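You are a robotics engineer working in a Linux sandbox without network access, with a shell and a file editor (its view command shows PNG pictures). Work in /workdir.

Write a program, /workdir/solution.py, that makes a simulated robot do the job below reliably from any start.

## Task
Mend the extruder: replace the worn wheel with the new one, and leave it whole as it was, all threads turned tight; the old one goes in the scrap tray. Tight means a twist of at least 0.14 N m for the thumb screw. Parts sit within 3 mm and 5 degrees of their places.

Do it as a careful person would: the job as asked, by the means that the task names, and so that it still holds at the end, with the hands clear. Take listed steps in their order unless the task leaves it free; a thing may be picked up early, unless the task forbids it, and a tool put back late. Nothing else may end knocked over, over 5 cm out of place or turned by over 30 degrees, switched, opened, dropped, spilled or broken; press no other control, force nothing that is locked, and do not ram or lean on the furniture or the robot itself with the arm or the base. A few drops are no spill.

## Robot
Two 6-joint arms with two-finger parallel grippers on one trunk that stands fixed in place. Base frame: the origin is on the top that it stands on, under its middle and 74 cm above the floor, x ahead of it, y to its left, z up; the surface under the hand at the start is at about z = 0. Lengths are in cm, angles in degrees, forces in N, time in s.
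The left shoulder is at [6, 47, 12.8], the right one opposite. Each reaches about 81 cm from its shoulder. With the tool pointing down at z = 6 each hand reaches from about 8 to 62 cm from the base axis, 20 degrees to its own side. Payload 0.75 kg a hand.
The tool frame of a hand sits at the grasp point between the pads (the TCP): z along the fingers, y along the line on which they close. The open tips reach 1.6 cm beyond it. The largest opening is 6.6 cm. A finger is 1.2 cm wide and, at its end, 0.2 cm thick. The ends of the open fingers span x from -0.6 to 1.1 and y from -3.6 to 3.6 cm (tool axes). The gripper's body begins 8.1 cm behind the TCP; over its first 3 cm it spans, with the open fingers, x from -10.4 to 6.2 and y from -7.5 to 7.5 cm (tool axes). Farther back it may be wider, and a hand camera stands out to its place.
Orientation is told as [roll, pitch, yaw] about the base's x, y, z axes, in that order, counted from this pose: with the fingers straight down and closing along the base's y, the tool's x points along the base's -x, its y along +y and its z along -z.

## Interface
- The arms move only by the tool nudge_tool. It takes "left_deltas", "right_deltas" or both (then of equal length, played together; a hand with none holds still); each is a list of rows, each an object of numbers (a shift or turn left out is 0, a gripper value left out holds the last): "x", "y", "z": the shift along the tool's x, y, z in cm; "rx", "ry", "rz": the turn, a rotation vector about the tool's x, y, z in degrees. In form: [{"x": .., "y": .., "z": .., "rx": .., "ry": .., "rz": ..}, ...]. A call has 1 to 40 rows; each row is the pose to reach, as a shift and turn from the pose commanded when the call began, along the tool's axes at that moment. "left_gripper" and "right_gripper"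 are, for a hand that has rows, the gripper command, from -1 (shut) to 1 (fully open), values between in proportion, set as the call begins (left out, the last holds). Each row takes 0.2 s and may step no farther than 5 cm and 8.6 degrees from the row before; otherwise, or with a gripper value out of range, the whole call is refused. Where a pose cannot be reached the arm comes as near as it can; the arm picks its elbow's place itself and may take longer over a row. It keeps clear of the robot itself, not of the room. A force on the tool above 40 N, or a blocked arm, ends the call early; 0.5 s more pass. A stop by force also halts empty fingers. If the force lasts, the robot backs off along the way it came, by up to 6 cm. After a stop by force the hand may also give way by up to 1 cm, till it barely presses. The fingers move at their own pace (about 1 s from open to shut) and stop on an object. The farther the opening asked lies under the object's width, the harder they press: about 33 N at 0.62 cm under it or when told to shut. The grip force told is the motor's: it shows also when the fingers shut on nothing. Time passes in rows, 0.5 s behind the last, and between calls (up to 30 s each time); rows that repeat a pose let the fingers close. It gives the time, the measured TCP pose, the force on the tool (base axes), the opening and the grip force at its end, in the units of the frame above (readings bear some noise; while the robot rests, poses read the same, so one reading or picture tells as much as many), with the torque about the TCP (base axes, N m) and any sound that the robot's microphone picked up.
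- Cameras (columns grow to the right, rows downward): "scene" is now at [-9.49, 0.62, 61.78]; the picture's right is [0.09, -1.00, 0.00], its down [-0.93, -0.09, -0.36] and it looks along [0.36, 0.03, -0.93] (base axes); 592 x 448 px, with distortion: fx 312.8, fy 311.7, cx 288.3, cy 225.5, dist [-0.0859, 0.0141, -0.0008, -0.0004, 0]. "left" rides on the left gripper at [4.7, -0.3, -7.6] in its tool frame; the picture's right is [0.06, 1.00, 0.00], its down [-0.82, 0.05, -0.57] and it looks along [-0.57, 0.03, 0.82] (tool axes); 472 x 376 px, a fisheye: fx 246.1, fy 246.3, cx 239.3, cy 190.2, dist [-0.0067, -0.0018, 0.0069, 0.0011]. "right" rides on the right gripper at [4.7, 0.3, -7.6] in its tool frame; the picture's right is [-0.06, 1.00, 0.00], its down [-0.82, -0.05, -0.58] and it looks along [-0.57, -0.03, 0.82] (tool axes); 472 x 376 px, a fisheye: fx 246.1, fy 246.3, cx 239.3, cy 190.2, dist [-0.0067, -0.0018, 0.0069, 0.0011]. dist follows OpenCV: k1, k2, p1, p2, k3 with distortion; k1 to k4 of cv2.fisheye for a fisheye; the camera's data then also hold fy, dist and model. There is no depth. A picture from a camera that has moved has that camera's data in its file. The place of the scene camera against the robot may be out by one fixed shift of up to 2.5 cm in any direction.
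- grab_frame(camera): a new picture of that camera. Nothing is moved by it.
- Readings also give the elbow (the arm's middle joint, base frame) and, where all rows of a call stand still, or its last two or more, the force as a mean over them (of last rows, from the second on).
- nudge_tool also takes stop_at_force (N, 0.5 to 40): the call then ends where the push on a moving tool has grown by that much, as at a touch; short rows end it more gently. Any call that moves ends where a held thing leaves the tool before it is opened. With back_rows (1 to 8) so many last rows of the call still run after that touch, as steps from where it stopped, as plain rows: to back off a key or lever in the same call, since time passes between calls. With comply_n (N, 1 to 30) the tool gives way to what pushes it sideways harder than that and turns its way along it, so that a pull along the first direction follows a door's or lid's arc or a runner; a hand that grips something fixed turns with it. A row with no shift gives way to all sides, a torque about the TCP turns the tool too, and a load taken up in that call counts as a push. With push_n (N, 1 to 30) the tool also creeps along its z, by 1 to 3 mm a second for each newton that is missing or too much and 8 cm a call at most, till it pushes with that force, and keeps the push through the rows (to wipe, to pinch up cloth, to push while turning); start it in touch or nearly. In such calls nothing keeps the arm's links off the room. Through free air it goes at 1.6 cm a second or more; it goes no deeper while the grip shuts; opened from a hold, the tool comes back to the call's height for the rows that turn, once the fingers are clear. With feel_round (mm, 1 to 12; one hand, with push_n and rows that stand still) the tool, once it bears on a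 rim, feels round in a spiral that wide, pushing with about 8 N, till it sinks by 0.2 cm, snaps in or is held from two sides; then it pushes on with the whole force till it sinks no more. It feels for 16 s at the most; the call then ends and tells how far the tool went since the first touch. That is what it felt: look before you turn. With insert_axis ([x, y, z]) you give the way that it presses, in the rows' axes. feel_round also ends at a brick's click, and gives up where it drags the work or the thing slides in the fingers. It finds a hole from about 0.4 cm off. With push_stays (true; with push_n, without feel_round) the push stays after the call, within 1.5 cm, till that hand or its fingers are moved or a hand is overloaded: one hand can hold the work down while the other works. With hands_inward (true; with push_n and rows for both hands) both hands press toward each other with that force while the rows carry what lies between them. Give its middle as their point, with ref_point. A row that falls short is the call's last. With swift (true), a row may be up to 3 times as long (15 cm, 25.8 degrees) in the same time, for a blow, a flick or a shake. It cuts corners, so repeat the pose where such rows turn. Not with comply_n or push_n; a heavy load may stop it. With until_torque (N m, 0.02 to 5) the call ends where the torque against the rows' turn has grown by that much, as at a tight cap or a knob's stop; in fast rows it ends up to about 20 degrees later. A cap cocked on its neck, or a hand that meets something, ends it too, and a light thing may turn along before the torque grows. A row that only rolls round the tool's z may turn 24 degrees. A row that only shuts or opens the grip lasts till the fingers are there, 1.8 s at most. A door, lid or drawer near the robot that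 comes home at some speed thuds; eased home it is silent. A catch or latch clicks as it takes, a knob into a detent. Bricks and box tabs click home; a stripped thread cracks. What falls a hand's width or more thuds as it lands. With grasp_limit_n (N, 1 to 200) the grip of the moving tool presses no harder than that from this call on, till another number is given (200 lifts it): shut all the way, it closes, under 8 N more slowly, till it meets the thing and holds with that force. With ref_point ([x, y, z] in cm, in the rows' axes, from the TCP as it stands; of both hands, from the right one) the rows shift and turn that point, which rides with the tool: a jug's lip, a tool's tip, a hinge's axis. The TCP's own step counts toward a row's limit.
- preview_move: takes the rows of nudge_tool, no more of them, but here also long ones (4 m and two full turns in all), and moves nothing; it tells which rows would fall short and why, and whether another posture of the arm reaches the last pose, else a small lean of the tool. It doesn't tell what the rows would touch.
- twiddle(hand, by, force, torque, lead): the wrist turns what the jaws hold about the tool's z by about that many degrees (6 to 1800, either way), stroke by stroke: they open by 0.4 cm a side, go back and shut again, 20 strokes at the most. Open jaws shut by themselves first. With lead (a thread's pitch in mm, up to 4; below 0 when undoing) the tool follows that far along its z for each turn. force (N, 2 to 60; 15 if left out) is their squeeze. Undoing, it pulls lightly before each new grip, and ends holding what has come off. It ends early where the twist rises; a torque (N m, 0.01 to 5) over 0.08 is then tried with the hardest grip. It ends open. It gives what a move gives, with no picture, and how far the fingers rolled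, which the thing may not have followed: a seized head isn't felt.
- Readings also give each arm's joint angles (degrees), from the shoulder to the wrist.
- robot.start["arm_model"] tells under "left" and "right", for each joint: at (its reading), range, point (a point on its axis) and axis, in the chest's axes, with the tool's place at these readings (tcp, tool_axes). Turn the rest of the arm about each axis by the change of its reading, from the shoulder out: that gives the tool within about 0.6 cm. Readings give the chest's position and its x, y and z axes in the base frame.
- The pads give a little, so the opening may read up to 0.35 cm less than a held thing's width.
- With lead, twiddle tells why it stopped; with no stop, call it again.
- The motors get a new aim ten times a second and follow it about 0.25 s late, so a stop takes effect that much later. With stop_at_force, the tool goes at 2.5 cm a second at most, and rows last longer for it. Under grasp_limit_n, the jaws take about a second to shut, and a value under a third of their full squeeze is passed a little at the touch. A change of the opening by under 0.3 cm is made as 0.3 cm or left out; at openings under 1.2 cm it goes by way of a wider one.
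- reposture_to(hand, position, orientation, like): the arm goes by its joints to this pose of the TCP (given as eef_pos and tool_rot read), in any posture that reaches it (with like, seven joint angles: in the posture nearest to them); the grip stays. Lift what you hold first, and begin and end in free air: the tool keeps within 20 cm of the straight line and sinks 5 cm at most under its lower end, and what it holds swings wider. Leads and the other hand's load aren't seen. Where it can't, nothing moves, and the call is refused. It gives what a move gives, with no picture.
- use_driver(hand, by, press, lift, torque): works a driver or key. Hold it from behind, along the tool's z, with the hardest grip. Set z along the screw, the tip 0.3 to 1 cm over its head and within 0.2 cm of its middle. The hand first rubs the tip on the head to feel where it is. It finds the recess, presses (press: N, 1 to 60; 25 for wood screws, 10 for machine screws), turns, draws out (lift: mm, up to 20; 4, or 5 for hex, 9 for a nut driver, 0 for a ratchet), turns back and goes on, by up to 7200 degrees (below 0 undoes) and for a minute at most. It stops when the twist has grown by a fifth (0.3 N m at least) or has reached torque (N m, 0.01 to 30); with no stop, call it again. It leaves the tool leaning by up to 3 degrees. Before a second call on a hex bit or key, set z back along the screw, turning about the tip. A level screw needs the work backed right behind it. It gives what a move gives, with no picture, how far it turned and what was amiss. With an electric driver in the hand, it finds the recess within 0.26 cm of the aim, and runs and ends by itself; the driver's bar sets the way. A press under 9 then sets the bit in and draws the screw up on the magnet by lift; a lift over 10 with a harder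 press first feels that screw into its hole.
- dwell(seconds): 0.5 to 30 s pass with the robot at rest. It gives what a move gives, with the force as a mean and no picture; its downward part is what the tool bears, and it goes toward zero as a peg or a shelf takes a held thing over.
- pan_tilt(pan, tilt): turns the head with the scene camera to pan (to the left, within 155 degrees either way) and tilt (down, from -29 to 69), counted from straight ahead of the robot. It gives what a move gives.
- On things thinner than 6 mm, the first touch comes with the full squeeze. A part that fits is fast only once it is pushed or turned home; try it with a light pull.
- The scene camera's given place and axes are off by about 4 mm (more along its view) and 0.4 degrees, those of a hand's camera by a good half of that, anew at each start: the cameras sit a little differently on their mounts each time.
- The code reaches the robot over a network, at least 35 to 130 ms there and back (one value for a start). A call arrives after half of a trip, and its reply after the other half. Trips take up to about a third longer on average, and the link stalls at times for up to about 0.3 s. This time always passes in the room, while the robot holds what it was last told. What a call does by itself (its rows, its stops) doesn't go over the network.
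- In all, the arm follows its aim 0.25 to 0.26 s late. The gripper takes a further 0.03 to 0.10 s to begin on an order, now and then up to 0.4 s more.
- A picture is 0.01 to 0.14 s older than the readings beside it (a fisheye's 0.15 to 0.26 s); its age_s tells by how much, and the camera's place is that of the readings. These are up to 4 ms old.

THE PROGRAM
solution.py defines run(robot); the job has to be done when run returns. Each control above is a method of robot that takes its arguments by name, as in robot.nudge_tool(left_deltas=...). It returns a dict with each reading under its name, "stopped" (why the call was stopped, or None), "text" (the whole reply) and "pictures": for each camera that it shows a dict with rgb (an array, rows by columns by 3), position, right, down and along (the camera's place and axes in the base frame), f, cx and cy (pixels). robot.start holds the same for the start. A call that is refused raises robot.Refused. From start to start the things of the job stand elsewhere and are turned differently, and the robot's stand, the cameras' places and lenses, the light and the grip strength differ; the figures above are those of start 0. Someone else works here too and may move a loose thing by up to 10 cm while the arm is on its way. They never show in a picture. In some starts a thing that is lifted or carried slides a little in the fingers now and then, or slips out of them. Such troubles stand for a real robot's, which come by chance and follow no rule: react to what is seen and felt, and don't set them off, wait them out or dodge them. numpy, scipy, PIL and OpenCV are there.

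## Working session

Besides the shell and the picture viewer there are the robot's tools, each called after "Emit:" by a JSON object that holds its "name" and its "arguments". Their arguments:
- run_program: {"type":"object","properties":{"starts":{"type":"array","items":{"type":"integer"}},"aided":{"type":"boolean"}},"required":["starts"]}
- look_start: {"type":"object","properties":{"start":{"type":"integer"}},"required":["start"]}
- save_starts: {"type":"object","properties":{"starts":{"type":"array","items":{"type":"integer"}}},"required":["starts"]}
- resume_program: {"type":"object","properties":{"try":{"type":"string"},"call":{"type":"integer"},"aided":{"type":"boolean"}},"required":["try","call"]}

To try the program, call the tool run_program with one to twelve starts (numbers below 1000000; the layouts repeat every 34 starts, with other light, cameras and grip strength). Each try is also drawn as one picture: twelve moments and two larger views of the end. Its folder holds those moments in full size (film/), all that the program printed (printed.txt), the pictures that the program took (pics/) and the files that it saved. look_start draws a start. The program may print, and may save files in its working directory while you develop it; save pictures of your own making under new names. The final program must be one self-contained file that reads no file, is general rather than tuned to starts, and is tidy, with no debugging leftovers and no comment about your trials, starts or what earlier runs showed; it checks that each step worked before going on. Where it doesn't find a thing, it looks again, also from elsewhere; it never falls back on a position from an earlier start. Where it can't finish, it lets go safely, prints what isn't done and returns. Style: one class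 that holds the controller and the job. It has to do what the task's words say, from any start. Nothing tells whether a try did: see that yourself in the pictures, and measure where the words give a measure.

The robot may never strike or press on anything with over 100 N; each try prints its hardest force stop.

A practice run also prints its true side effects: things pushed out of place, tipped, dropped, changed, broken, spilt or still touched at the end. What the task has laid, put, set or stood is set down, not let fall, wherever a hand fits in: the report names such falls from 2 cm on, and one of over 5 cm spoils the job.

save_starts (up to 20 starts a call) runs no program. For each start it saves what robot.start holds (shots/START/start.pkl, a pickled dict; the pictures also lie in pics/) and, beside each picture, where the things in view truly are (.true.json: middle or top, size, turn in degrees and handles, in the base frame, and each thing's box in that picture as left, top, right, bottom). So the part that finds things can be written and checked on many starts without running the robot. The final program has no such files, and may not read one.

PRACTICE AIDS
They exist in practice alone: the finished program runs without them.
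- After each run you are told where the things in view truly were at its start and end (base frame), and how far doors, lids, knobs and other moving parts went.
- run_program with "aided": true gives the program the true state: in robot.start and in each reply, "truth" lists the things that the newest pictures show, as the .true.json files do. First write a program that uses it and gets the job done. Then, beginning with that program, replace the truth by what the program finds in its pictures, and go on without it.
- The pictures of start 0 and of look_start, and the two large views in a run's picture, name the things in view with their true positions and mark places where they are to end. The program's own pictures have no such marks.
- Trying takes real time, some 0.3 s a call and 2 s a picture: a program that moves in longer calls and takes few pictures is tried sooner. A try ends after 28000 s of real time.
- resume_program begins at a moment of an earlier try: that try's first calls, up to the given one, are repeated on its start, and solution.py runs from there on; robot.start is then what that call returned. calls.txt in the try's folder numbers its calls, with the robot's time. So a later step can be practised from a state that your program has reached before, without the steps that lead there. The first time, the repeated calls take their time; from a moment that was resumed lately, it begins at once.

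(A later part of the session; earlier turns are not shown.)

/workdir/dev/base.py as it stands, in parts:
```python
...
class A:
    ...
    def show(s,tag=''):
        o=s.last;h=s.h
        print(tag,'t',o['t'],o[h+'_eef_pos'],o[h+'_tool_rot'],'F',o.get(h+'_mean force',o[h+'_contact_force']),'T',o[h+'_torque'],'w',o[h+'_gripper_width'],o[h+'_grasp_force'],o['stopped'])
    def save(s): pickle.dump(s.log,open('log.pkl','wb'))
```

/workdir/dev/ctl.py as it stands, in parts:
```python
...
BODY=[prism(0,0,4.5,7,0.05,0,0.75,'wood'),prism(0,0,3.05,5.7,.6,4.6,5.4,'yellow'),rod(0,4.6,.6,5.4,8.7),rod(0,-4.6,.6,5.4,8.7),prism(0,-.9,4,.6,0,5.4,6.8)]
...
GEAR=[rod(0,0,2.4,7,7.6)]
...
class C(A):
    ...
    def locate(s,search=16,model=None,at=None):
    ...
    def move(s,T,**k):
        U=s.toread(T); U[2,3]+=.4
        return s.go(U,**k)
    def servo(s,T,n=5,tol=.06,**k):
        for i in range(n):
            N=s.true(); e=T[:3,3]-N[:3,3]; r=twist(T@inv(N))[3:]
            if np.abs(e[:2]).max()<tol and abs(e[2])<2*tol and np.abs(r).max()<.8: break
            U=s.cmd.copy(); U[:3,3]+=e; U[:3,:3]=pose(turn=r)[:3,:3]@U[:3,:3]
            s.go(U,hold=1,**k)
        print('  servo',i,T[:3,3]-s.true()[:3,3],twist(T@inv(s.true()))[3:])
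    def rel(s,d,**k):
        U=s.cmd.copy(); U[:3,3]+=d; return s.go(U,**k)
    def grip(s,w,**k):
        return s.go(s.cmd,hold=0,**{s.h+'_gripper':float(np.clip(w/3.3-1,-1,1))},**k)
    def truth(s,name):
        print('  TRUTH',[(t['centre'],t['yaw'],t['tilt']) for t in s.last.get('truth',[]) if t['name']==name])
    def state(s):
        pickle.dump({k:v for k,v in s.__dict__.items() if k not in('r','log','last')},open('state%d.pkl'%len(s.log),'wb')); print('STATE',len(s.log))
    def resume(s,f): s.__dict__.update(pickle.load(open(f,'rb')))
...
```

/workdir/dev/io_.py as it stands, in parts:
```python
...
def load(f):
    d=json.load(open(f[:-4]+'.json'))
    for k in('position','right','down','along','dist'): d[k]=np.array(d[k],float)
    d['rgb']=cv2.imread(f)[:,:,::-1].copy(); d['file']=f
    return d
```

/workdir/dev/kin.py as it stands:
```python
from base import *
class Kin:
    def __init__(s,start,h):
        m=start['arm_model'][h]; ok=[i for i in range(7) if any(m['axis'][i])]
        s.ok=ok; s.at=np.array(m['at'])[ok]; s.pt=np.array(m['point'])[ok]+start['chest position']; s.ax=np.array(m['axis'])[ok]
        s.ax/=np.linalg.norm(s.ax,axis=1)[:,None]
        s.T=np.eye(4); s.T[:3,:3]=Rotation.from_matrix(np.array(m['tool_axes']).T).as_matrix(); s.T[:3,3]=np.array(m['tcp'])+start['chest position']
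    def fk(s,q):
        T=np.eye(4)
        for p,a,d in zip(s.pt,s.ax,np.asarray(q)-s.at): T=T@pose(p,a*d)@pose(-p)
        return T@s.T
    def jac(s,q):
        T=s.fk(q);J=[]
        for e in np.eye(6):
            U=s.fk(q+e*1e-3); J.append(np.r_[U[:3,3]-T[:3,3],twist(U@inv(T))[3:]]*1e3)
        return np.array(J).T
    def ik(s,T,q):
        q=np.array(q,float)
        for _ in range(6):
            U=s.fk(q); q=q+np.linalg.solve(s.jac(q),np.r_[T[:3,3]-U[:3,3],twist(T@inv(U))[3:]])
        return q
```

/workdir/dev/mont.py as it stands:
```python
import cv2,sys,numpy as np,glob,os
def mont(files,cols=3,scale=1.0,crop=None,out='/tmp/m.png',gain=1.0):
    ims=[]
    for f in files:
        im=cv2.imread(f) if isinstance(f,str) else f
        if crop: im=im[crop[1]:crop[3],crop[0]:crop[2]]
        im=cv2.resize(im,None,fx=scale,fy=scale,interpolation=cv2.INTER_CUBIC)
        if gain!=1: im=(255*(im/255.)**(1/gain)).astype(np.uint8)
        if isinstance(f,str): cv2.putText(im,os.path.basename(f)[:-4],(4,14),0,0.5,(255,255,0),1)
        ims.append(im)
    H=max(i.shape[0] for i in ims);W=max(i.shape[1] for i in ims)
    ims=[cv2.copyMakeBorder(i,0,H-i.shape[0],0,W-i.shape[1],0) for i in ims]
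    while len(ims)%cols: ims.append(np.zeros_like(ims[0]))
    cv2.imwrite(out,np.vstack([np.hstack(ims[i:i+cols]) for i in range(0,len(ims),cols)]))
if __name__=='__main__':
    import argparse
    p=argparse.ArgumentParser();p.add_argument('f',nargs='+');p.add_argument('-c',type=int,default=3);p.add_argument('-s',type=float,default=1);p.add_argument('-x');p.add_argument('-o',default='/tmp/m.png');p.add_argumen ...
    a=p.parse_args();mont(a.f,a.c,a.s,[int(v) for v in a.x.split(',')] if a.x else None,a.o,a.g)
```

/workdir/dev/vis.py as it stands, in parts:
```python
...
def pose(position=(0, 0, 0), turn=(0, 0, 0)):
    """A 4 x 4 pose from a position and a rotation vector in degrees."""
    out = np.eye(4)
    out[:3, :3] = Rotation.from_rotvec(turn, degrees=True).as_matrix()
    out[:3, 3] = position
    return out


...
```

View /tmp/m.png

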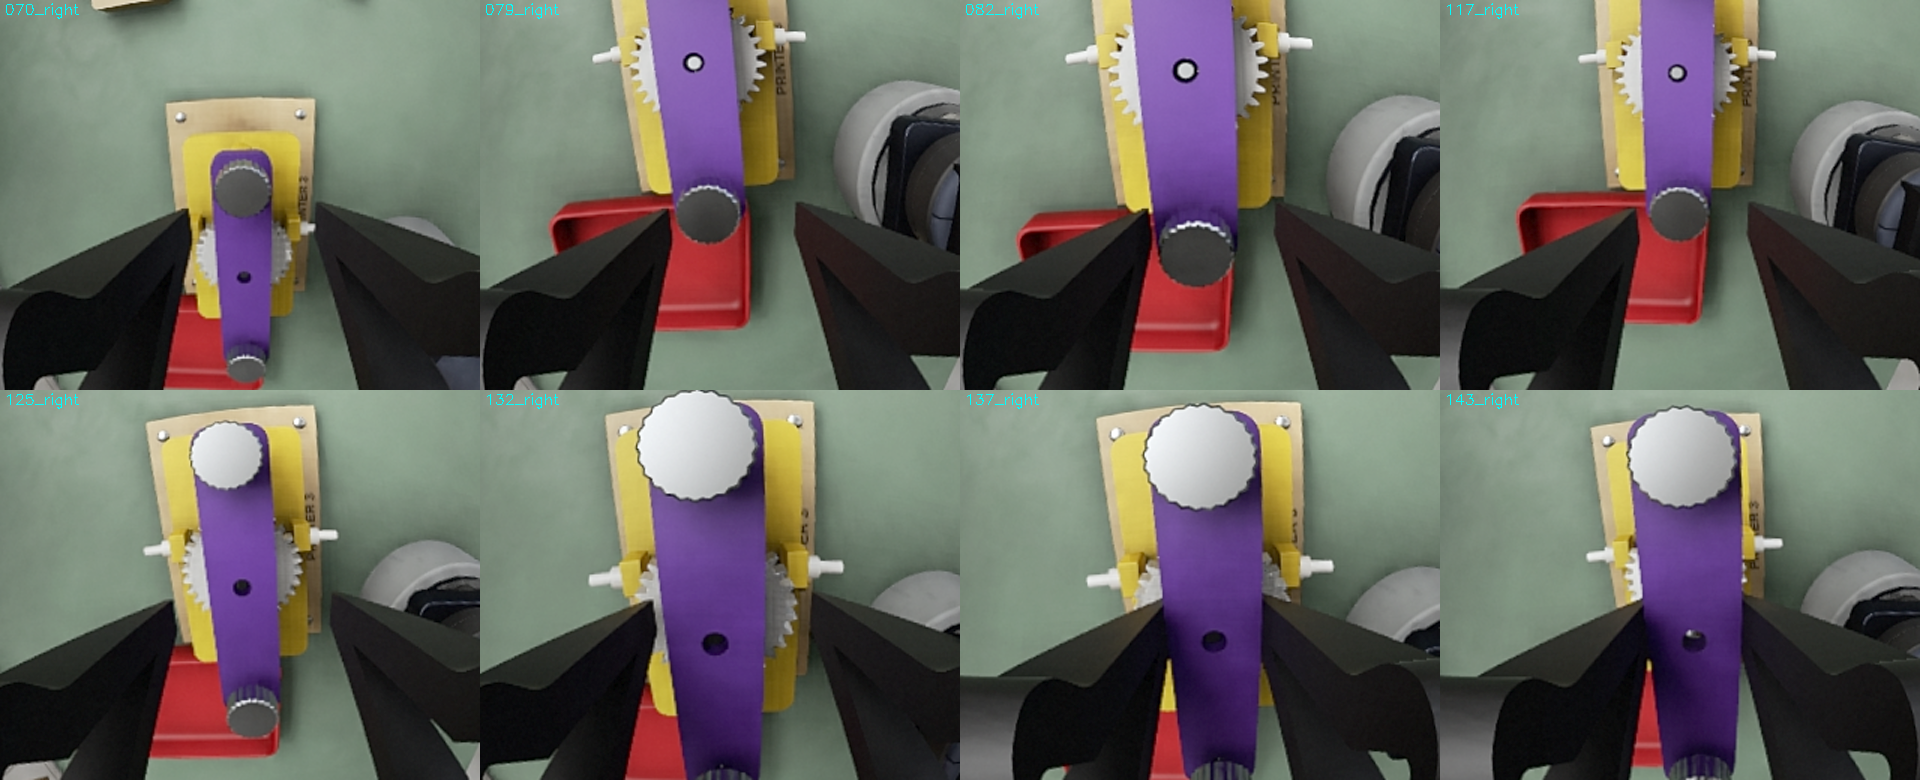

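```bash
cd /workdir; cat > solution.py <<'EOF'
import sys,time; sys.path.insert(0,'/workdir/dev')
from ctl import *
def run(robot):
  a=C(robot); a.resume('/workdir/runs/008_start1/state64.pkl')
  try:
    a.dp=np.array([.68,.3,-.3]); a.dR=pose(turn=(0,-3.5,1.2))[:3,:3]
    a.move(P([22,-14,15],[0,0,90])); a.move(P([22,-14,3.5],[0,0,90])); a.show('over'); a.pic()
    for k in range(6): a.rel([0,0,-.45]); a.show('down'); a.truth('extruder bridge')
    a.grip(4); a.rel([0,0,5]); a.pic(); a.truth('extruder bridge'); a.truth('thumb screw')
    a.move(P([18,-10,15],[0,0,90]),right_gripper=1)
    for p,r in (([12,-6,13],[0,0,90]),([12,-6,12],[0,0,0]),([12,-6,12],[0,0,180])):
        a.move(P(p,r)); a.locate()
    T=P([11.85,-6,12],[0,0,90]); a.move(T,right_gripper=0); a.servo(T); a.locate()
    T[2,3]=9.4; a.servo(T); a.locate(); a.servo(T)
    a.grip(0); a.show('shut'); a.locate()
    for k in range(4): a.rel([0,0,1]); a.show('up')
    a.model=BODY; a.locate(); a.truth('reduction gear')
    a.state()
    a.move(P([12,-31,14],[0,0,90])); a.move(P([10,-28,4],[0,0,90])); a.show('over'); a.pic()
    for k in range(5): a.rel([0,0,-.45]); a.show('down'); a.truth('reduction gear')
    a.grip(4); a.rel([0,0,5]); a.pic(); a.truth('reduction gear')
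    a.move(P([12,-20,15],[0,0,90]),right_gripper=1)
    for p,r in (([12,-6,13],[0,0,90]),([12,-6,11],[0,0,0]),([12,-6,11],[0,0,180]),([12,-6,11],[0,0,240]),([12,-6,11],[0,0,135]),([12,-6,11],[0,0,45]),([12,-6,11],[0,0,-60]),([10,-6,12],[0,-25,0]),([12,-10,12],[25,0,90]),([14,-6,12],[0,25,180])):
        a.move(P(p,r)); a.locate()
    print(a.last['truth'])
    a.state()
  finally: a.save()
EOF
```

```text
(no output)
```

Emit:
{"name": "resume_program", "arguments": {"try": "008_start1", "call": 116, "aided": true}}

```text
start 1: the program crashed; ended at 234 s after 60 calls; force stops 0; side effects: none; picture: runs/009_start1/film.png
truly, at the start (base frame, cm): new wheel middle [5.5, -21.0, 0.8], turned 63.0 degrees; reduction gear middle [12.0, -6.0, 7.8], turned -90.0 degrees; extruder bridge middle [12.0, -6.0, 9.1], turned -90.0 degrees; thumb screw middle [12.0, -1.4, 9.6], turned -90.0 degrees; thumb screw middle [12.0, -10.6, 9.6], turned -90.0 degrees; scrap top [16.5, 5.8, 0.4], turned 177.0 degrees; leaflet middle [42.1, -32.0, 13.3], turned 90.0 degrees; screw block middle [18.0, -24.0, 0.9], turned -90.0 degrees; leaflet middle [41.5, 16.1, 13.3], turned -84.0 degrees
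truly, at the end (base frame, cm): new wheel middle [5.5, -21.0, 0.8], turned 63.0 degrees; reduction gear middle [12.0, -6.0, 7.8], turned -90.0 degrees; extruder bridge middle [21.4, -14.1, 0.4], turned -89.0 degrees; thumb screw middle [21.2, -9.5, 1.3], turned -149.0 degrees; thumb screw middle [21.3, -18.6, 1.3], turned -135.0 degrees; scrap top [16.5, 5.8, 0.4], turned 177.0 degrees; screw block middle [18.0, -24.0, 0.9], turned -90.0 degrees; leaflet middle [41.5, 16.1, 13.3], turned -84.0 degrees; scrap tray middle [16.5, 5.8, 1.3], turned 177.0 degrees; leaflet middle [42.1, -32.0, 13.3], turned 90.0 degrees
] [  -7.55    0.38 -100.11] err [ 0.31  0.13 -0.04] [ 1.65 -0.87  1.3 ] 0.84 127
  servo 4 [-2.09  0.64 -2.15] [ -13.86    1.96 -166.97]
shut t 210.6 [13.69, -6.83, 11.53] [-10.0, -1.6, -104.0] F [0.12, 1.0, 1.75] T [-0.08, 0.02, 0.03] w 0.0 26.4 None
  loc 39 [14.11 -6.39 11.57] [  -9.31   -3.15 -102.73] err [0.42 0.44 0.04] [-1.67 -0.32  1.29] 0.81 140
up t 211.9 [13.85, -7.1, 11.74] [-10.1, -2.5, -104.1] F [-0.71, -1.56, -1.33] T [-0.02, 0.0, -0.02] w 0.0 25.1 None
up t 213.1 [14.04, -7.12, 12.37] [-10.2, -3.0, -104.1] F [-0.63, -1.3, -1.65] T [0.11, -0.04, -0.05] w 0.0 25.9 None
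up t 214.3 [14.24, -7.15, 13.02] [-10.2, -3.4, -104.1] F [-0.31, 0.1, -2.66] T [0.11, 0.01, -0.03] w 0.0 26.2 None
up t 215.5 [14.52, -7.23, 13.86] [-10.2, -3.6, -104.1] F [-0.33, 0.31, -2.37] T [0.11, -0.01, -0.01] w 0.0 26.7 None
  loc 44 [15.06 -6.87 13.89] [  -9.29   -4.35 -103.21] err [0.54 0.36 0.03] [-0.94 -0.71  0.95] 0.77 151
  TRUTH [([12.0, -6.0, 7.8], -90.0, 0)]
STATE 44
over t 219.7 [2.73, -0.97, 18.06] [-10.5, 1.8, -80.4] F [0.33, 6.03, 1.73] T [-0.12, 0.05, 0.01] w 0.0 25.6 None
down t 221.0 [2.75, -1.02, 17.79] [-10.5, 2.0, -80.4] F [1.57, 5.64, 2.79] T [-0.09, 0.26, -0.01] w 0.0 25.8 None
  TRUTH [([12.0, -6.0, 7.8], -90.0, 0)]
down t 222.2 [2.8, -1.01, 17.61] [-10.4, 2.4, -80.5] F [2.66, 5.26, 4.17] T [-0.07, 0.39, 0.02] w 0.0 25.9 None
  TRUTH [([12.0, -6.0, 7.8], -90.0, 0)]
down t 223.4 [2.82, -1.03, 17.38] [-10.4, 2.6, -80.6] F [3.39, 4.88, 4.95] T [-0.06, 0.52, 0.02] w 0.0 26.1 None
  TRUTH [([12.0, -6.0, 7.8], -90.0, 0)]
down t 224.6 [2.89, -1.04, 17.12] [-10.3, 2.8, -80.6] F [4.39, 3.78, 5.9] T [-0.02, 0.63, 0.06] w 0.0 25.8 None
  TRUTH [([12.0, -6.0, 7.8], -90.0, 0)]
down t 225.8 [2.9, -1.06, 16.91] [-10.2, 3.0, -80.7] F [5.19, 3.3, 6.64] T [0.03, 0.84, 0.12] w 0.0 25.0 None
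  TRUTH [([12.0, -6.0, 7.8], -90.0, 0)]
  TRUTH [([12.0, -6.0, 7.8], -90.0, 0)]
  loc 58 [  7.49 -23.18  26.81] [ -8.75   1.51 -79.94] err [0.76 0.25 0.29] [-0.98 -1.85 -0.11] 1.0 59
Traceback (most recent call last):
  File "solution.py", line 24, in run
    a.move(P(p,r)); a.locate()
                    ~~~~~~~~^^
  File "/workdir/dev/ctl.py", line 19, in locate
    T=at@inv(r['frame'])@inv(m)
             ~^^^^^^^^^
TypeError: 'NoneType' object is not subscriptable
```

```bash
cd /workdir; d=$(ls -d runs/* | tail -1); echo $d; cat $d/printed.txt | grep -v TXT | cut -c1-150 | head -52; python3 dev/mont.py $(ls $d/pics/*_right.png | tail -n 21 | head -n 20) -c 5 -s 1.2 -x 80,0,400,260 -g 1.3; tail -1 $d/calls.txt
```

```text
runs/009_start1
over t 175.1 [21.26, -14.23, 4.02] [3.6, 0.3, 88.8] F [-0.12, 0.4, 0.43] T [-0.11, 0.06, 0.02] w 2.27 32.8 None
down t 176.4 [21.2, -14.36, 3.56] [3.6, 0.4, 88.8] F [0.07, 0.23, 0.59] T [-0.06, 0.01, 0.0] w 2.27 33.0 None
  TRUTH [([21.4, -14.1, 2.2], -89.0, 2)]
down t 177.6 [21.22, -14.3, 3.16] [3.6, 0.3, 88.8] F [-0.17, 0.52, 0.96] T [-0.12, 0.01, 0.04] w 2.27 33.6 None
  TRUTH [([21.5, -14.1, 1.8], -89.0, 2)]
down t 178.8 [21.21, -14.27, 2.74] [3.6, 0.3, 88.8] F [0.31, 0.51, 1.0] T [-0.1, 0.07, 0.0] w 2.27 33.5 None
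  TRUTH [([21.5, -14.0, 1.4], -89.0, 2)]
down t 180.0 [21.26, -14.32, 2.3] [3.6, 0.3, 88.8] F [0.02, 0.7, 0.93] T [-0.09, 0.06, 0.01] w 2.27 33.5 None
  TRUTH [([21.5, -14.1, 1.0], -89.0, 2)]
down t 181.2 [21.26, -14.3, 1.92] [3.6, 0.2, 88.7] F [0.48, 0.17, 3.82] T [-0.11, -0.05, 0.04] w 2.27 32.9 None
  TRUTH [([21.5, -14.1, 0.6], -89.0, 1)]
down t 182.4 [21.26, -14.3, 1.91] [3.5, 0.2, 88.7] F [-2.56, -4.95, 18.83] T [-0.22, -0.19, 0.01] w 2.27 33.0 None
  TRUTH [([21.5, -14.1, 0.6], -89.0, 1)]
  TRUTH [([21.4, -14.1, 0.4], -89.0, 0)]
  TRUTH [([21.2, -9.5, 1.3], -149.0, 10), ([21.3, -18.6, 1.3], -135.0, 11)]
  loc 15 [11.67 -6.39 12.94] [-1.34  0.84 89.81] err [ 0.38  0.28 -0.27] [ 0.2  -4.95  1.09] 0.82 233
  loc 17 [11.47 -6.18 12.61] [-1.3  -0.71  0.16] err [-0.11  0.09  0.15] [-0.63 -5.41  1.08] 0.74 122
  loc 19 [12.09 -5.77 11.91] [ -3.94  -1.71 -96.37] err [ 0.2   0.51 -0.21] [-1.03 -1.75  1.17] 0.85 156
  servo 4 [-0.65 -0.1   0.26] [  -7.42   -2.27 -171.68]
  loc 26 [12.54 -6.28 11.99] [ -5.67   0.94 -97.89] err [0.24 0.13 0.04] [ 1.86 -1.32  1.31] 0.82 117
  servo 4 [-1.43  0.47 -2.45] [ -10.51    1.93 -169.63]
  loc 32 [13.35 -6.47 11.77] [  -7.55    0.38 -100.11] err [ 0.31  0.13 -0.04] [ 1.65 -0.87  1.3 ] 0.84 127
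  servo 4 [-2.09  0.64 -2.15] [ -13.86    1.96 -166.97]
shut t 210.6 [13.69, -6.83, 11.53] [-10.0, -1.6, -104.0] F [0.12, 1.0, 1.75] T [-0.08, 0.02, 0.03] w 0.0 26.4 None
  loc 39 [14.11 -6.39 11.57] [  -9.31   -3.15 -102.73] err [0.42 0.44 0.04] [-1.67 -0.32  1.29] 0.81 140
up t 211.9 [13.85, -7.1, 11.74] [-10.1, -2.5, -104.1] F [-0.71, -1.56, -1.33] T [-0.02, 0.0, -0.02] w 0.0 25.1 None
up t 213.1 [14.04, -7.12, 12.37] [-10.2, -3.0, -104.1] F [-0.63, -1.3, -1.65] T [0.11, -0.04, -0.05] w 0.0 25.9 None
up t 214.3 [14.24, -7.15, 13.02] [-10.2, -3.4, -104.1] F [-0.31, 0.1, -2.66] T [0.11, 0.01, -0.03] w 0.0 26.2 None
up t 215.5 [14.52, -7.23, 13.86] [-10.2, -3.6, -104.1] F [-0.33, 0.31, -2.37] T [0.11, -0.01, -0.01] w 0.0 26.7 None
  loc 44 [15.06 -6.87 13.89] [  -9.29   -4.35 -103.21] err [0.54 0.36 0.03] [-0.94 -0.71  0.95] 0.77 151
  TRUTH [([12.0, -6.0, 7.8], -90.0, 0)]
STATE 44
over t 219.7 [2.73, -0.97, 18.06] [-10.5, 1.8, -80.4] F [0.33, 6.03, 1.73] T [-0.12, 0.05, 0.01] w 0.0 25.6 None
down t 221.0 [2.75, -1.02, 17.79] [-10.5, 2.0, -80.4] F [1.57, 5.64, 2.79] T [-0.09, 0.26, -0.01] w 0.0 25.8 None
  TRUTH [([12.0, -6.0, 7.8], -90.0, 0)]
down t 222.2 [2.8, -1.01, 17.61] [-10.4, 2.4, -80.5] F [2.66, 5.26, 4.17] T [-0.07, 0.39, 0.02] w 0.0 25.9 None
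  TRUTH [([12.0, -6.0, 7.8], -90.0, 0)]
down t 223.4 [2.82, -1.03, 17.38] [-10.4, 2.6, -80.6] F [3.39, 4.88, 4.95] T [-0.06, 0.52, 0.02] w 0.0 26.1 None
  TRUTH [([12.0, -6.0, 7.8], -90.0, 0)]
down t 224.6 [2.89, -1.04, 17.12] [-10.3, 2.8, -80.6] F [4.39, 3.78, 5.9] T [-0.02, 0.63, 0.06] w 0.0 25.8 None
  TRUTH [([12.0, -6.0, 7.8], -90.0, 0)]
down t 225.8 [2.9, -1.06, 16.91] [-10.2, 3.0, -80.7] F [5.19, 3.3, 6.64] T [0.03, 0.84, 0.12] w 0.0 25.0 None
  TRUTH [([12.0, -6.0, 7.8], -90.0, 0)]
  TRUTH [([12.0, -6.0, 7.8], -90.0, 0)]
  loc 58 [  7.49 -23.18  26.81] [ -8.75   1.51 -79.94] err [0.76 0.25 0.29] [-0.98 -1.85 -0.11] 1.0 59
Traceback (most recent call last):
  File "solution.py", line 24, in run
    a.move(P(p,r)); a.locate()
176 234.0 s grab_frame
```

View /tmp/m.png

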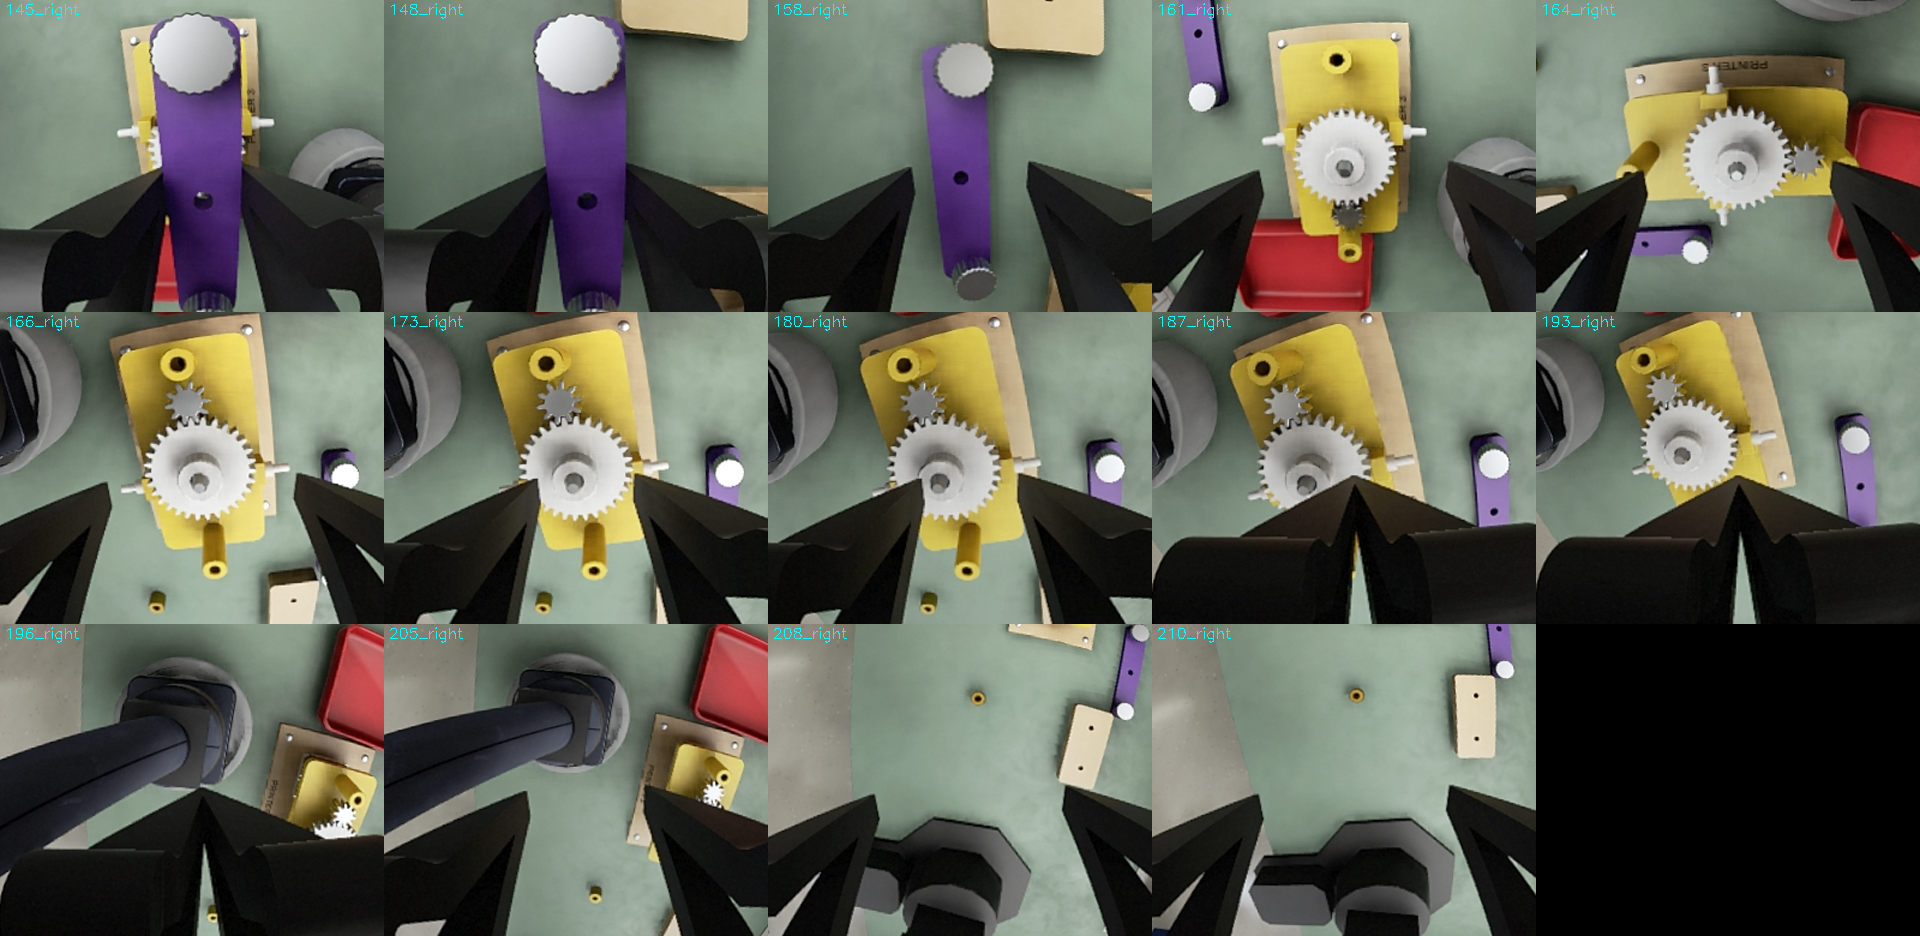

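```bash
cd /workdir; cat >> dev/ctl.py <<'EOF'
def fromlog(a,run,n):
    a.cmd=pickle.load(open('/workdir/runs/%s/log.pkl'%run,'rb'))[n-1]['cmd']
EOF
cat > solution.py <<'EOF'
import sys,time; sys.path.insert(0,'/workdir/dev')
from ctl import *
def run(robot):
  a=C(robot); fromlog(a,'009_start1',17); a.model=BODY+GEAR
  try:
    a.dp=np.array([.1,.1,-.3]); a.dR=pose(turn=(0,-3.5,1.2))[:3,:3]
    for p,r in (([12,-6,13],[0,0,100]),([12,-6,12.5],[0,0,180]),([12,-6,13],[0,0,90])):
        a.move(P(p,r)); a.locate()
    a.dp=np.array([.68,.3,-.3]); a.dR=pose(turn=(0,-3.5,1.2))[:3,:3]
    T=P([11.75,-6,12],[0,0,90]); a.move(T,right_gripper=0); a.servo(T); a.pic()
    T[2,3]=9.4; a.servo(T); a.pic()
    a.grip(0); a.show('shut'); a.pic()
    for k in range(4): a.rel([0,0,1]); a.show('up')
    a.model=BODY; a.pic(); a.truth('reduction gear')
    a.state()
    a.move(P([12,-28,14],[0,0,90])); a.move(P([10,-28,4],[0,0,90])); a.show('over'); a.pic()
    for k in range(5):
        a.rel([0,0,-.4]); a.show('down'); a.truth('reduction gear')
        if a.last['right_mean force'][2]>4: break
    a.grip(4); a.rel([0,0,5]); a.pic(); a.truth('reduction gear')
    a.move(P([12,-20,15],[0,0,90]),right_gripper=1)
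    for p,r in (([12,-6,13],[0,0,90]),([12,-6,11.5],[0,0,180]),([14,-6,12],[0,25,180]),([12,-6,11.5],[0,0,240]),([12,-6,11.5],[0,0,135]),([12,-6,11.5],[0,0,45]),([12,-6,11.5],[0,0,0]),([12,-6,11.5],[0,0,-60]),([12,-6,12],[0,-25,0]),([12,-6,12],[0,0,45]),([12,-10,12.5],[25,0,90])):
        a.move(P(p,r)); a.locate()
    print([t for t in a.last['truth'] if 'worn' in t['name']])
    a.state()
  finally: a.save()
EOF
```

```text
(no output)
```

Emit:
{"name": "resume_program", "arguments": {"try": "009_start1", "call": 133, "aided": true}}

```text
start 1: the program ran to its end; ended at 270 s after 60 calls; force stops 0; side effects: none; picture: runs/010_start1/film.png
truly, at the start (base frame, cm): new wheel middle [5.5, -21.0, 0.8], turned 63.0 degrees; reduction gear middle [12.0, -6.0, 7.8], turned -90.0 degrees; extruder bridge middle [12.0, -6.0, 9.1], turned -90.0 degrees; thumb screw middle [12.0, -1.4, 9.6], turned -90.0 degrees; thumb screw middle [12.0, -10.6, 9.6], turned -90.0 degrees; scrap top [16.5, 5.8, 0.4], turned 177.0 degrees; leaflet middle [42.1, -32.0, 13.3], turned 90.0 degrees; screw block middle [18.0, -24.0, 0.9], turned -90.0 degrees; leaflet middle [41.5, 16.1, 13.3], turned -84.0 degrees
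truly, at the end (base frame, cm): new wheel middle [5.5, -21.0, 0.8], turned 63.0 degrees; reduction gear middle [9.8, -28.0, 0.8], turned -88.0 degrees; extruder bridge middle [21.4, -14.1, 0.4], turned -89.0 degrees; thumb screw middle [21.2, -9.5, 1.3], turned -149.0 degrees; thumb screw middle [21.3, -18.6, 1.3], turned -135.0 degrees; worn wheel middle [12.0, -6.0, 6.2], turned -90.0 degrees; scrap top [16.5, 5.8, 0.4], turned 177.0 degrees; screw block middle [18.0, -24.0, 0.9], turned -90.0 degrees; scrap tray middle [16.5, 5.8, 1.3], turned 177.0 degrees; leaflet middle [41.5, 16.1, 13.3], turned -84.0 degrees; leaflet middle [42.1, -32.0, 13.3], turned 90.0 degrees
, -2.96] T [0.06, -0.03, 0.01] w 1.67 32.9 None
up t 220.3 [11.64, -6.34, 11.2] [3.1, 2.0, 87.9] F [4.9, -1.56, -3.82] T [0.13, -0.09, 0.02] w 1.67 33.5 None
up t 221.5 [11.25, -6.24, 11.93] [3.5, 2.4, 88.3] F [3.02, -0.19, -1.98] T [0.05, -0.07, 0.03] w 1.67 32.9 None
  TRUTH [([11.6, -5.9, 10.0], -90.0, 2)]
STATE 26
over t 226.0 [9.39, -28.42, 4.71] [3.2, 0.1, 88.8] F [0.29, -0.31, 1.72] T [-0.1, -0.05, 0.04] w 1.67 32.6 None
down t 227.3 [9.37, -28.4, 4.33] [3.2, 0.1, 88.7] F [0.48, 0.26, 2.1] T [-0.09, 0.02, 0.03] w 1.67 33.2 None
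  TRUTH [([9.9, -28.1, 2.6], -88.0, 0)]
down t 228.5 [9.36, -28.33, 4.0] [3.2, 0.0, 88.7] F [0.57, 0.03, 1.95] T [-0.13, -0.01, 0.04] w 1.67 33.0 None
  TRUTH [([9.9, -28.1, 2.3], -88.0, 0)]
down t 229.7 [9.35, -28.23, 3.56] [3.2, 0.1, 88.7] F [0.41, -0.07, 2.01] T [-0.1, -0.01, 0.07] w 1.67 33.3 None
  TRUTH [([9.8, -28.0, 1.8], -88.0, 0)]
down t 230.9 [9.35, -28.26, 3.1] [3.2, 0.0, 88.6] F [0.17, -0.03, 2.07] T [-0.13, 0.01, 0.06] w 1.67 32.4 None
  TRUTH [([9.8, -28.0, 1.4], -88.0, 0)]
down t 232.1 [9.33, -28.26, 2.73] [3.2, 0.1, 88.7] F [-0.07, 0.18, 1.88] T [-0.1, -0.02, 0.0] w 1.67 32.8 None
  TRUTH [([9.8, -28.0, 1.0], -88.0, 0)]
  TRUTH [([9.8, -28.0, 0.8], -88.0, 0)]
  loc 40 [12.41 -6.4  13.01] [ 1.31  0.61 89.95] err [ 1.    0.26 -0.25] [ 0.16 -2.29  1.18] 0.84 244
  loc 42 [11.86 -5.69 12.2 ] [  0.59  -1.48 179.71] err [0.78 0.67 0.21] [-0.1  -0.82  1.11] 0.84 173
  loc 44 [13.6  -5.56 12.52] [  -0.78   25.16 -179.59] err [0.4  1.02 0.59] [ 0.88 -1.36  1.81] 0.81 140
  loc 46 [11.67 -6.77 10.88] [   0.35   -0.31 -120.34] err [0.22 0.47 0.11] [ 0.89 -1.41  1.37] 0.77 135
  loc 48 [12.6  -6.15 11.5 ] [  0.79   0.26 135.07] err [0.98 0.61 0.21] [ 0.66 -1.19  1.17] 0.87 203
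  loc 50 [11.04 -6.61 11.41] [-4.56 -2.86 45.37] err [-0.    0.09  0.23] [ 0.3  -6.38  1.63] 0.8 173
  loc 52 [11.64 -6.32 11.37] [-2.4   0.11 -0.31] err [-0.19  0.13  0.12] [-1.09 -5.98  1.15] 0.86 153
  loc 54 [11.81 -6.27 10.82] [ -0.75   1.6  -59.43] err [-0.27 -0.03 -0.03] [ 1.27 -4.62  1.29] 0.69 123
  loc 56 [11.89 -5.64 11.85] [ -2.54 -26.27   0.36] err [-0.32  0.35  0.3 ] [ 0.12 -6.08  1.32] 0.78 98
  loc 58 [12.41 -6.66 11.74] [-0.25  0.94 44.81] err [ 0.27 -0.    0.1 ] [ 0.08 -5.31  1.29] 0.85 173
  loc 60 [ 11.9  -10.19  11.32] [25.75  2.27 89.91] err [ 0.29 -0.13 -0.86] [-1.12 -4.64  1.25] 0.77 166
[{'name': 'worn wheel', 'centre': [12.0, -6.0, 6.2], 'size': [1.5, 1.4, 1.6], 'yaw': -90.0, 'tilt': 0, 'foot_top_z': [5.4, 7.0]}]
STATE 60
```

```bash
cd /workdir; d=$(ls -d runs/* | tail -1); echo $d; cat $d/printed.txt | grep -v TXT | cut -c1-150 | head -22; python3 dev/mont.py $(ls $d/pics/*_right.png | tail -n 15) -c 5 -s 1.2 -x 80,0,400,260 -g 1.3; tail -1 $d/calls.txt
```

```text
runs/010_start1
  loc 2 [12.86 -6.05 12.44] [ 1.5   0.79 99.36] err [ 0.97  0.32 -0.26] [ 0.36 -2.27  1.29] 0.88 205
  loc 4 [11.78 -5.54 12.33] [  1.57  -1.2  179.54] err [ 0.71  0.81 -0.13] [ 0.01 -1.3   1.03] 0.82 157
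  loc 6 [11.65 -6.55 11.66] [-3.37  1.89 90.14] err [ 0.4   0.32 -0.24] [ 0.28 -4.97  1.22] 0.87 244
  servo 4 [-0.04 -0.07 -0.01] [-0.04  0.2  -0.  ]
  servo 4 [-0.06  0.08 -0.03] [ 0.44 -0.    0.43]
shut t 216.6 [11.64, -6.37, 9.73] [2.9, 0.4, 88.2] F [2.98, -6.85, 6.31] T [-0.02, -0.02, 0.02] w 1.67 32.7 None
up t 217.9 [11.67, -6.38, 9.95] [2.9, 0.9, 88.1] F [4.13, -3.03, -2.39] T [0.15, -0.08, -0.01] w 1.67 33.2 None
up t 219.1 [11.66, -6.36, 10.58] [3.0, 1.5, 87.9] F [4.72, -3.06, -2.96] T [0.06, -0.03, 0.01] w 1.67 32.9 None
up t 220.3 [11.64, -6.34, 11.2] [3.1, 2.0, 87.9] F [4.9, -1.56, -3.82] T [0.13, -0.09, 0.02] w 1.67 33.5 None
up t 221.5 [11.25, -6.24, 11.93] [3.5, 2.4, 88.3] F [3.02, -0.19, -1.98] T [0.05, -0.07, 0.03] w 1.67 32.9 None
  TRUTH [([11.6, -5.9, 10.0], -90.0, 2)]
STATE 26
over t 226.0 [9.39, -28.42, 4.71] [3.2, 0.1, 88.8] F [0.29, -0.31, 1.72] T [-0.1, -0.05, 0.04] w 1.67 32.6 None
down t 227.3 [9.37, -28.4, 4.33] [3.2, 0.1, 88.7] F [0.48, 0.26, 2.1] T [-0.09, 0.02, 0.03] w 1.67 33.2 None
  TRUTH [([9.9, -28.1, 2.6], -88.0, 0)]
down t 228.5 [9.36, -28.33, 4.0] [3.2, 0.0, 88.7] F [0.57, 0.03, 1.95] T [-0.13, -0.01, 0.04] w 1.67 33.0 None
  TRUTH [([9.9, -28.1, 2.3], -88.0, 0)]
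down t 229.7 [9.35, -28.23, 3.56] [3.2, 0.1, 88.7] F [0.41, -0.07, 2.01] T [-0.1, -0.01, 0.07] w 1.67 33.3 None
  TRUTH [([9.8, -28.0, 1.8], -88.0, 0)]
down t 230.9 [9.35, -28.26, 3.1] [3.2, 0.0, 88.6] F [0.17, -0.03, 2.07] T [-0.13, 0.01, 0.06] w 1.67 32.4 None
  TRUTH [([9.8, -28.0, 1.4], -88.0, 0)]
down t 232.1 [9.33, -28.26, 2.73] [3.2, 0.1, 88.7] F [-0.07, 0.18, 1.88] T [-0.1, -0.02, 0.0] w 1.67 32.8 None
193 269.7 s grab_frame
```

View /tmp/m.png

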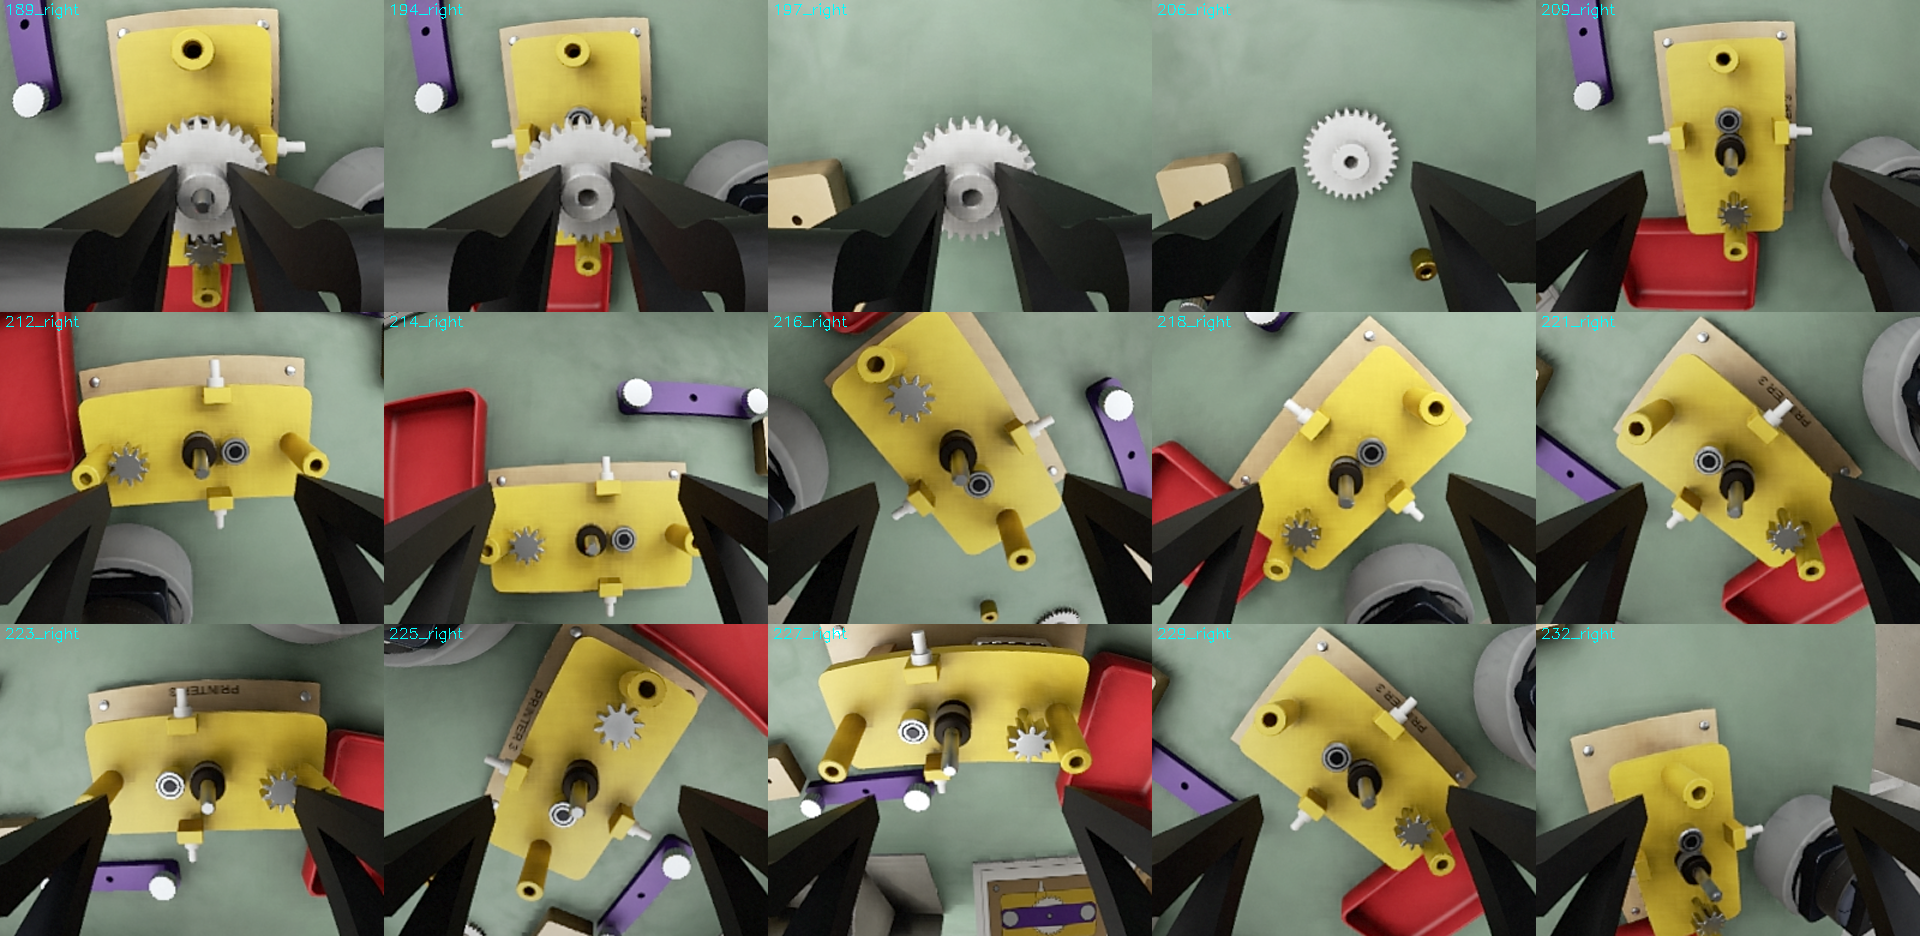

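```bash
cd /workdir/runs/010_start1/pics; python3 - <<'EOF'
import sys; sys.path.insert(0,'/workdir/dev')
from mont import *
c=lambda f,x,y,w,h,s:cv2.resize(cv2.imread(f)[y:y+h,x:x+w],None,fx=s,fy=s,interpolation=cv2.INTER_CUBIC)
mont([c('227_right.png',120,0,240,160,4),c('212_right.png',130,30,240,160,4),c('206_right.png',185,75,150,100,6.4),c('194_right.png',175,80,150,100,6.4)],2,gain=1.3)
EOF
```

```text
(no output)
```

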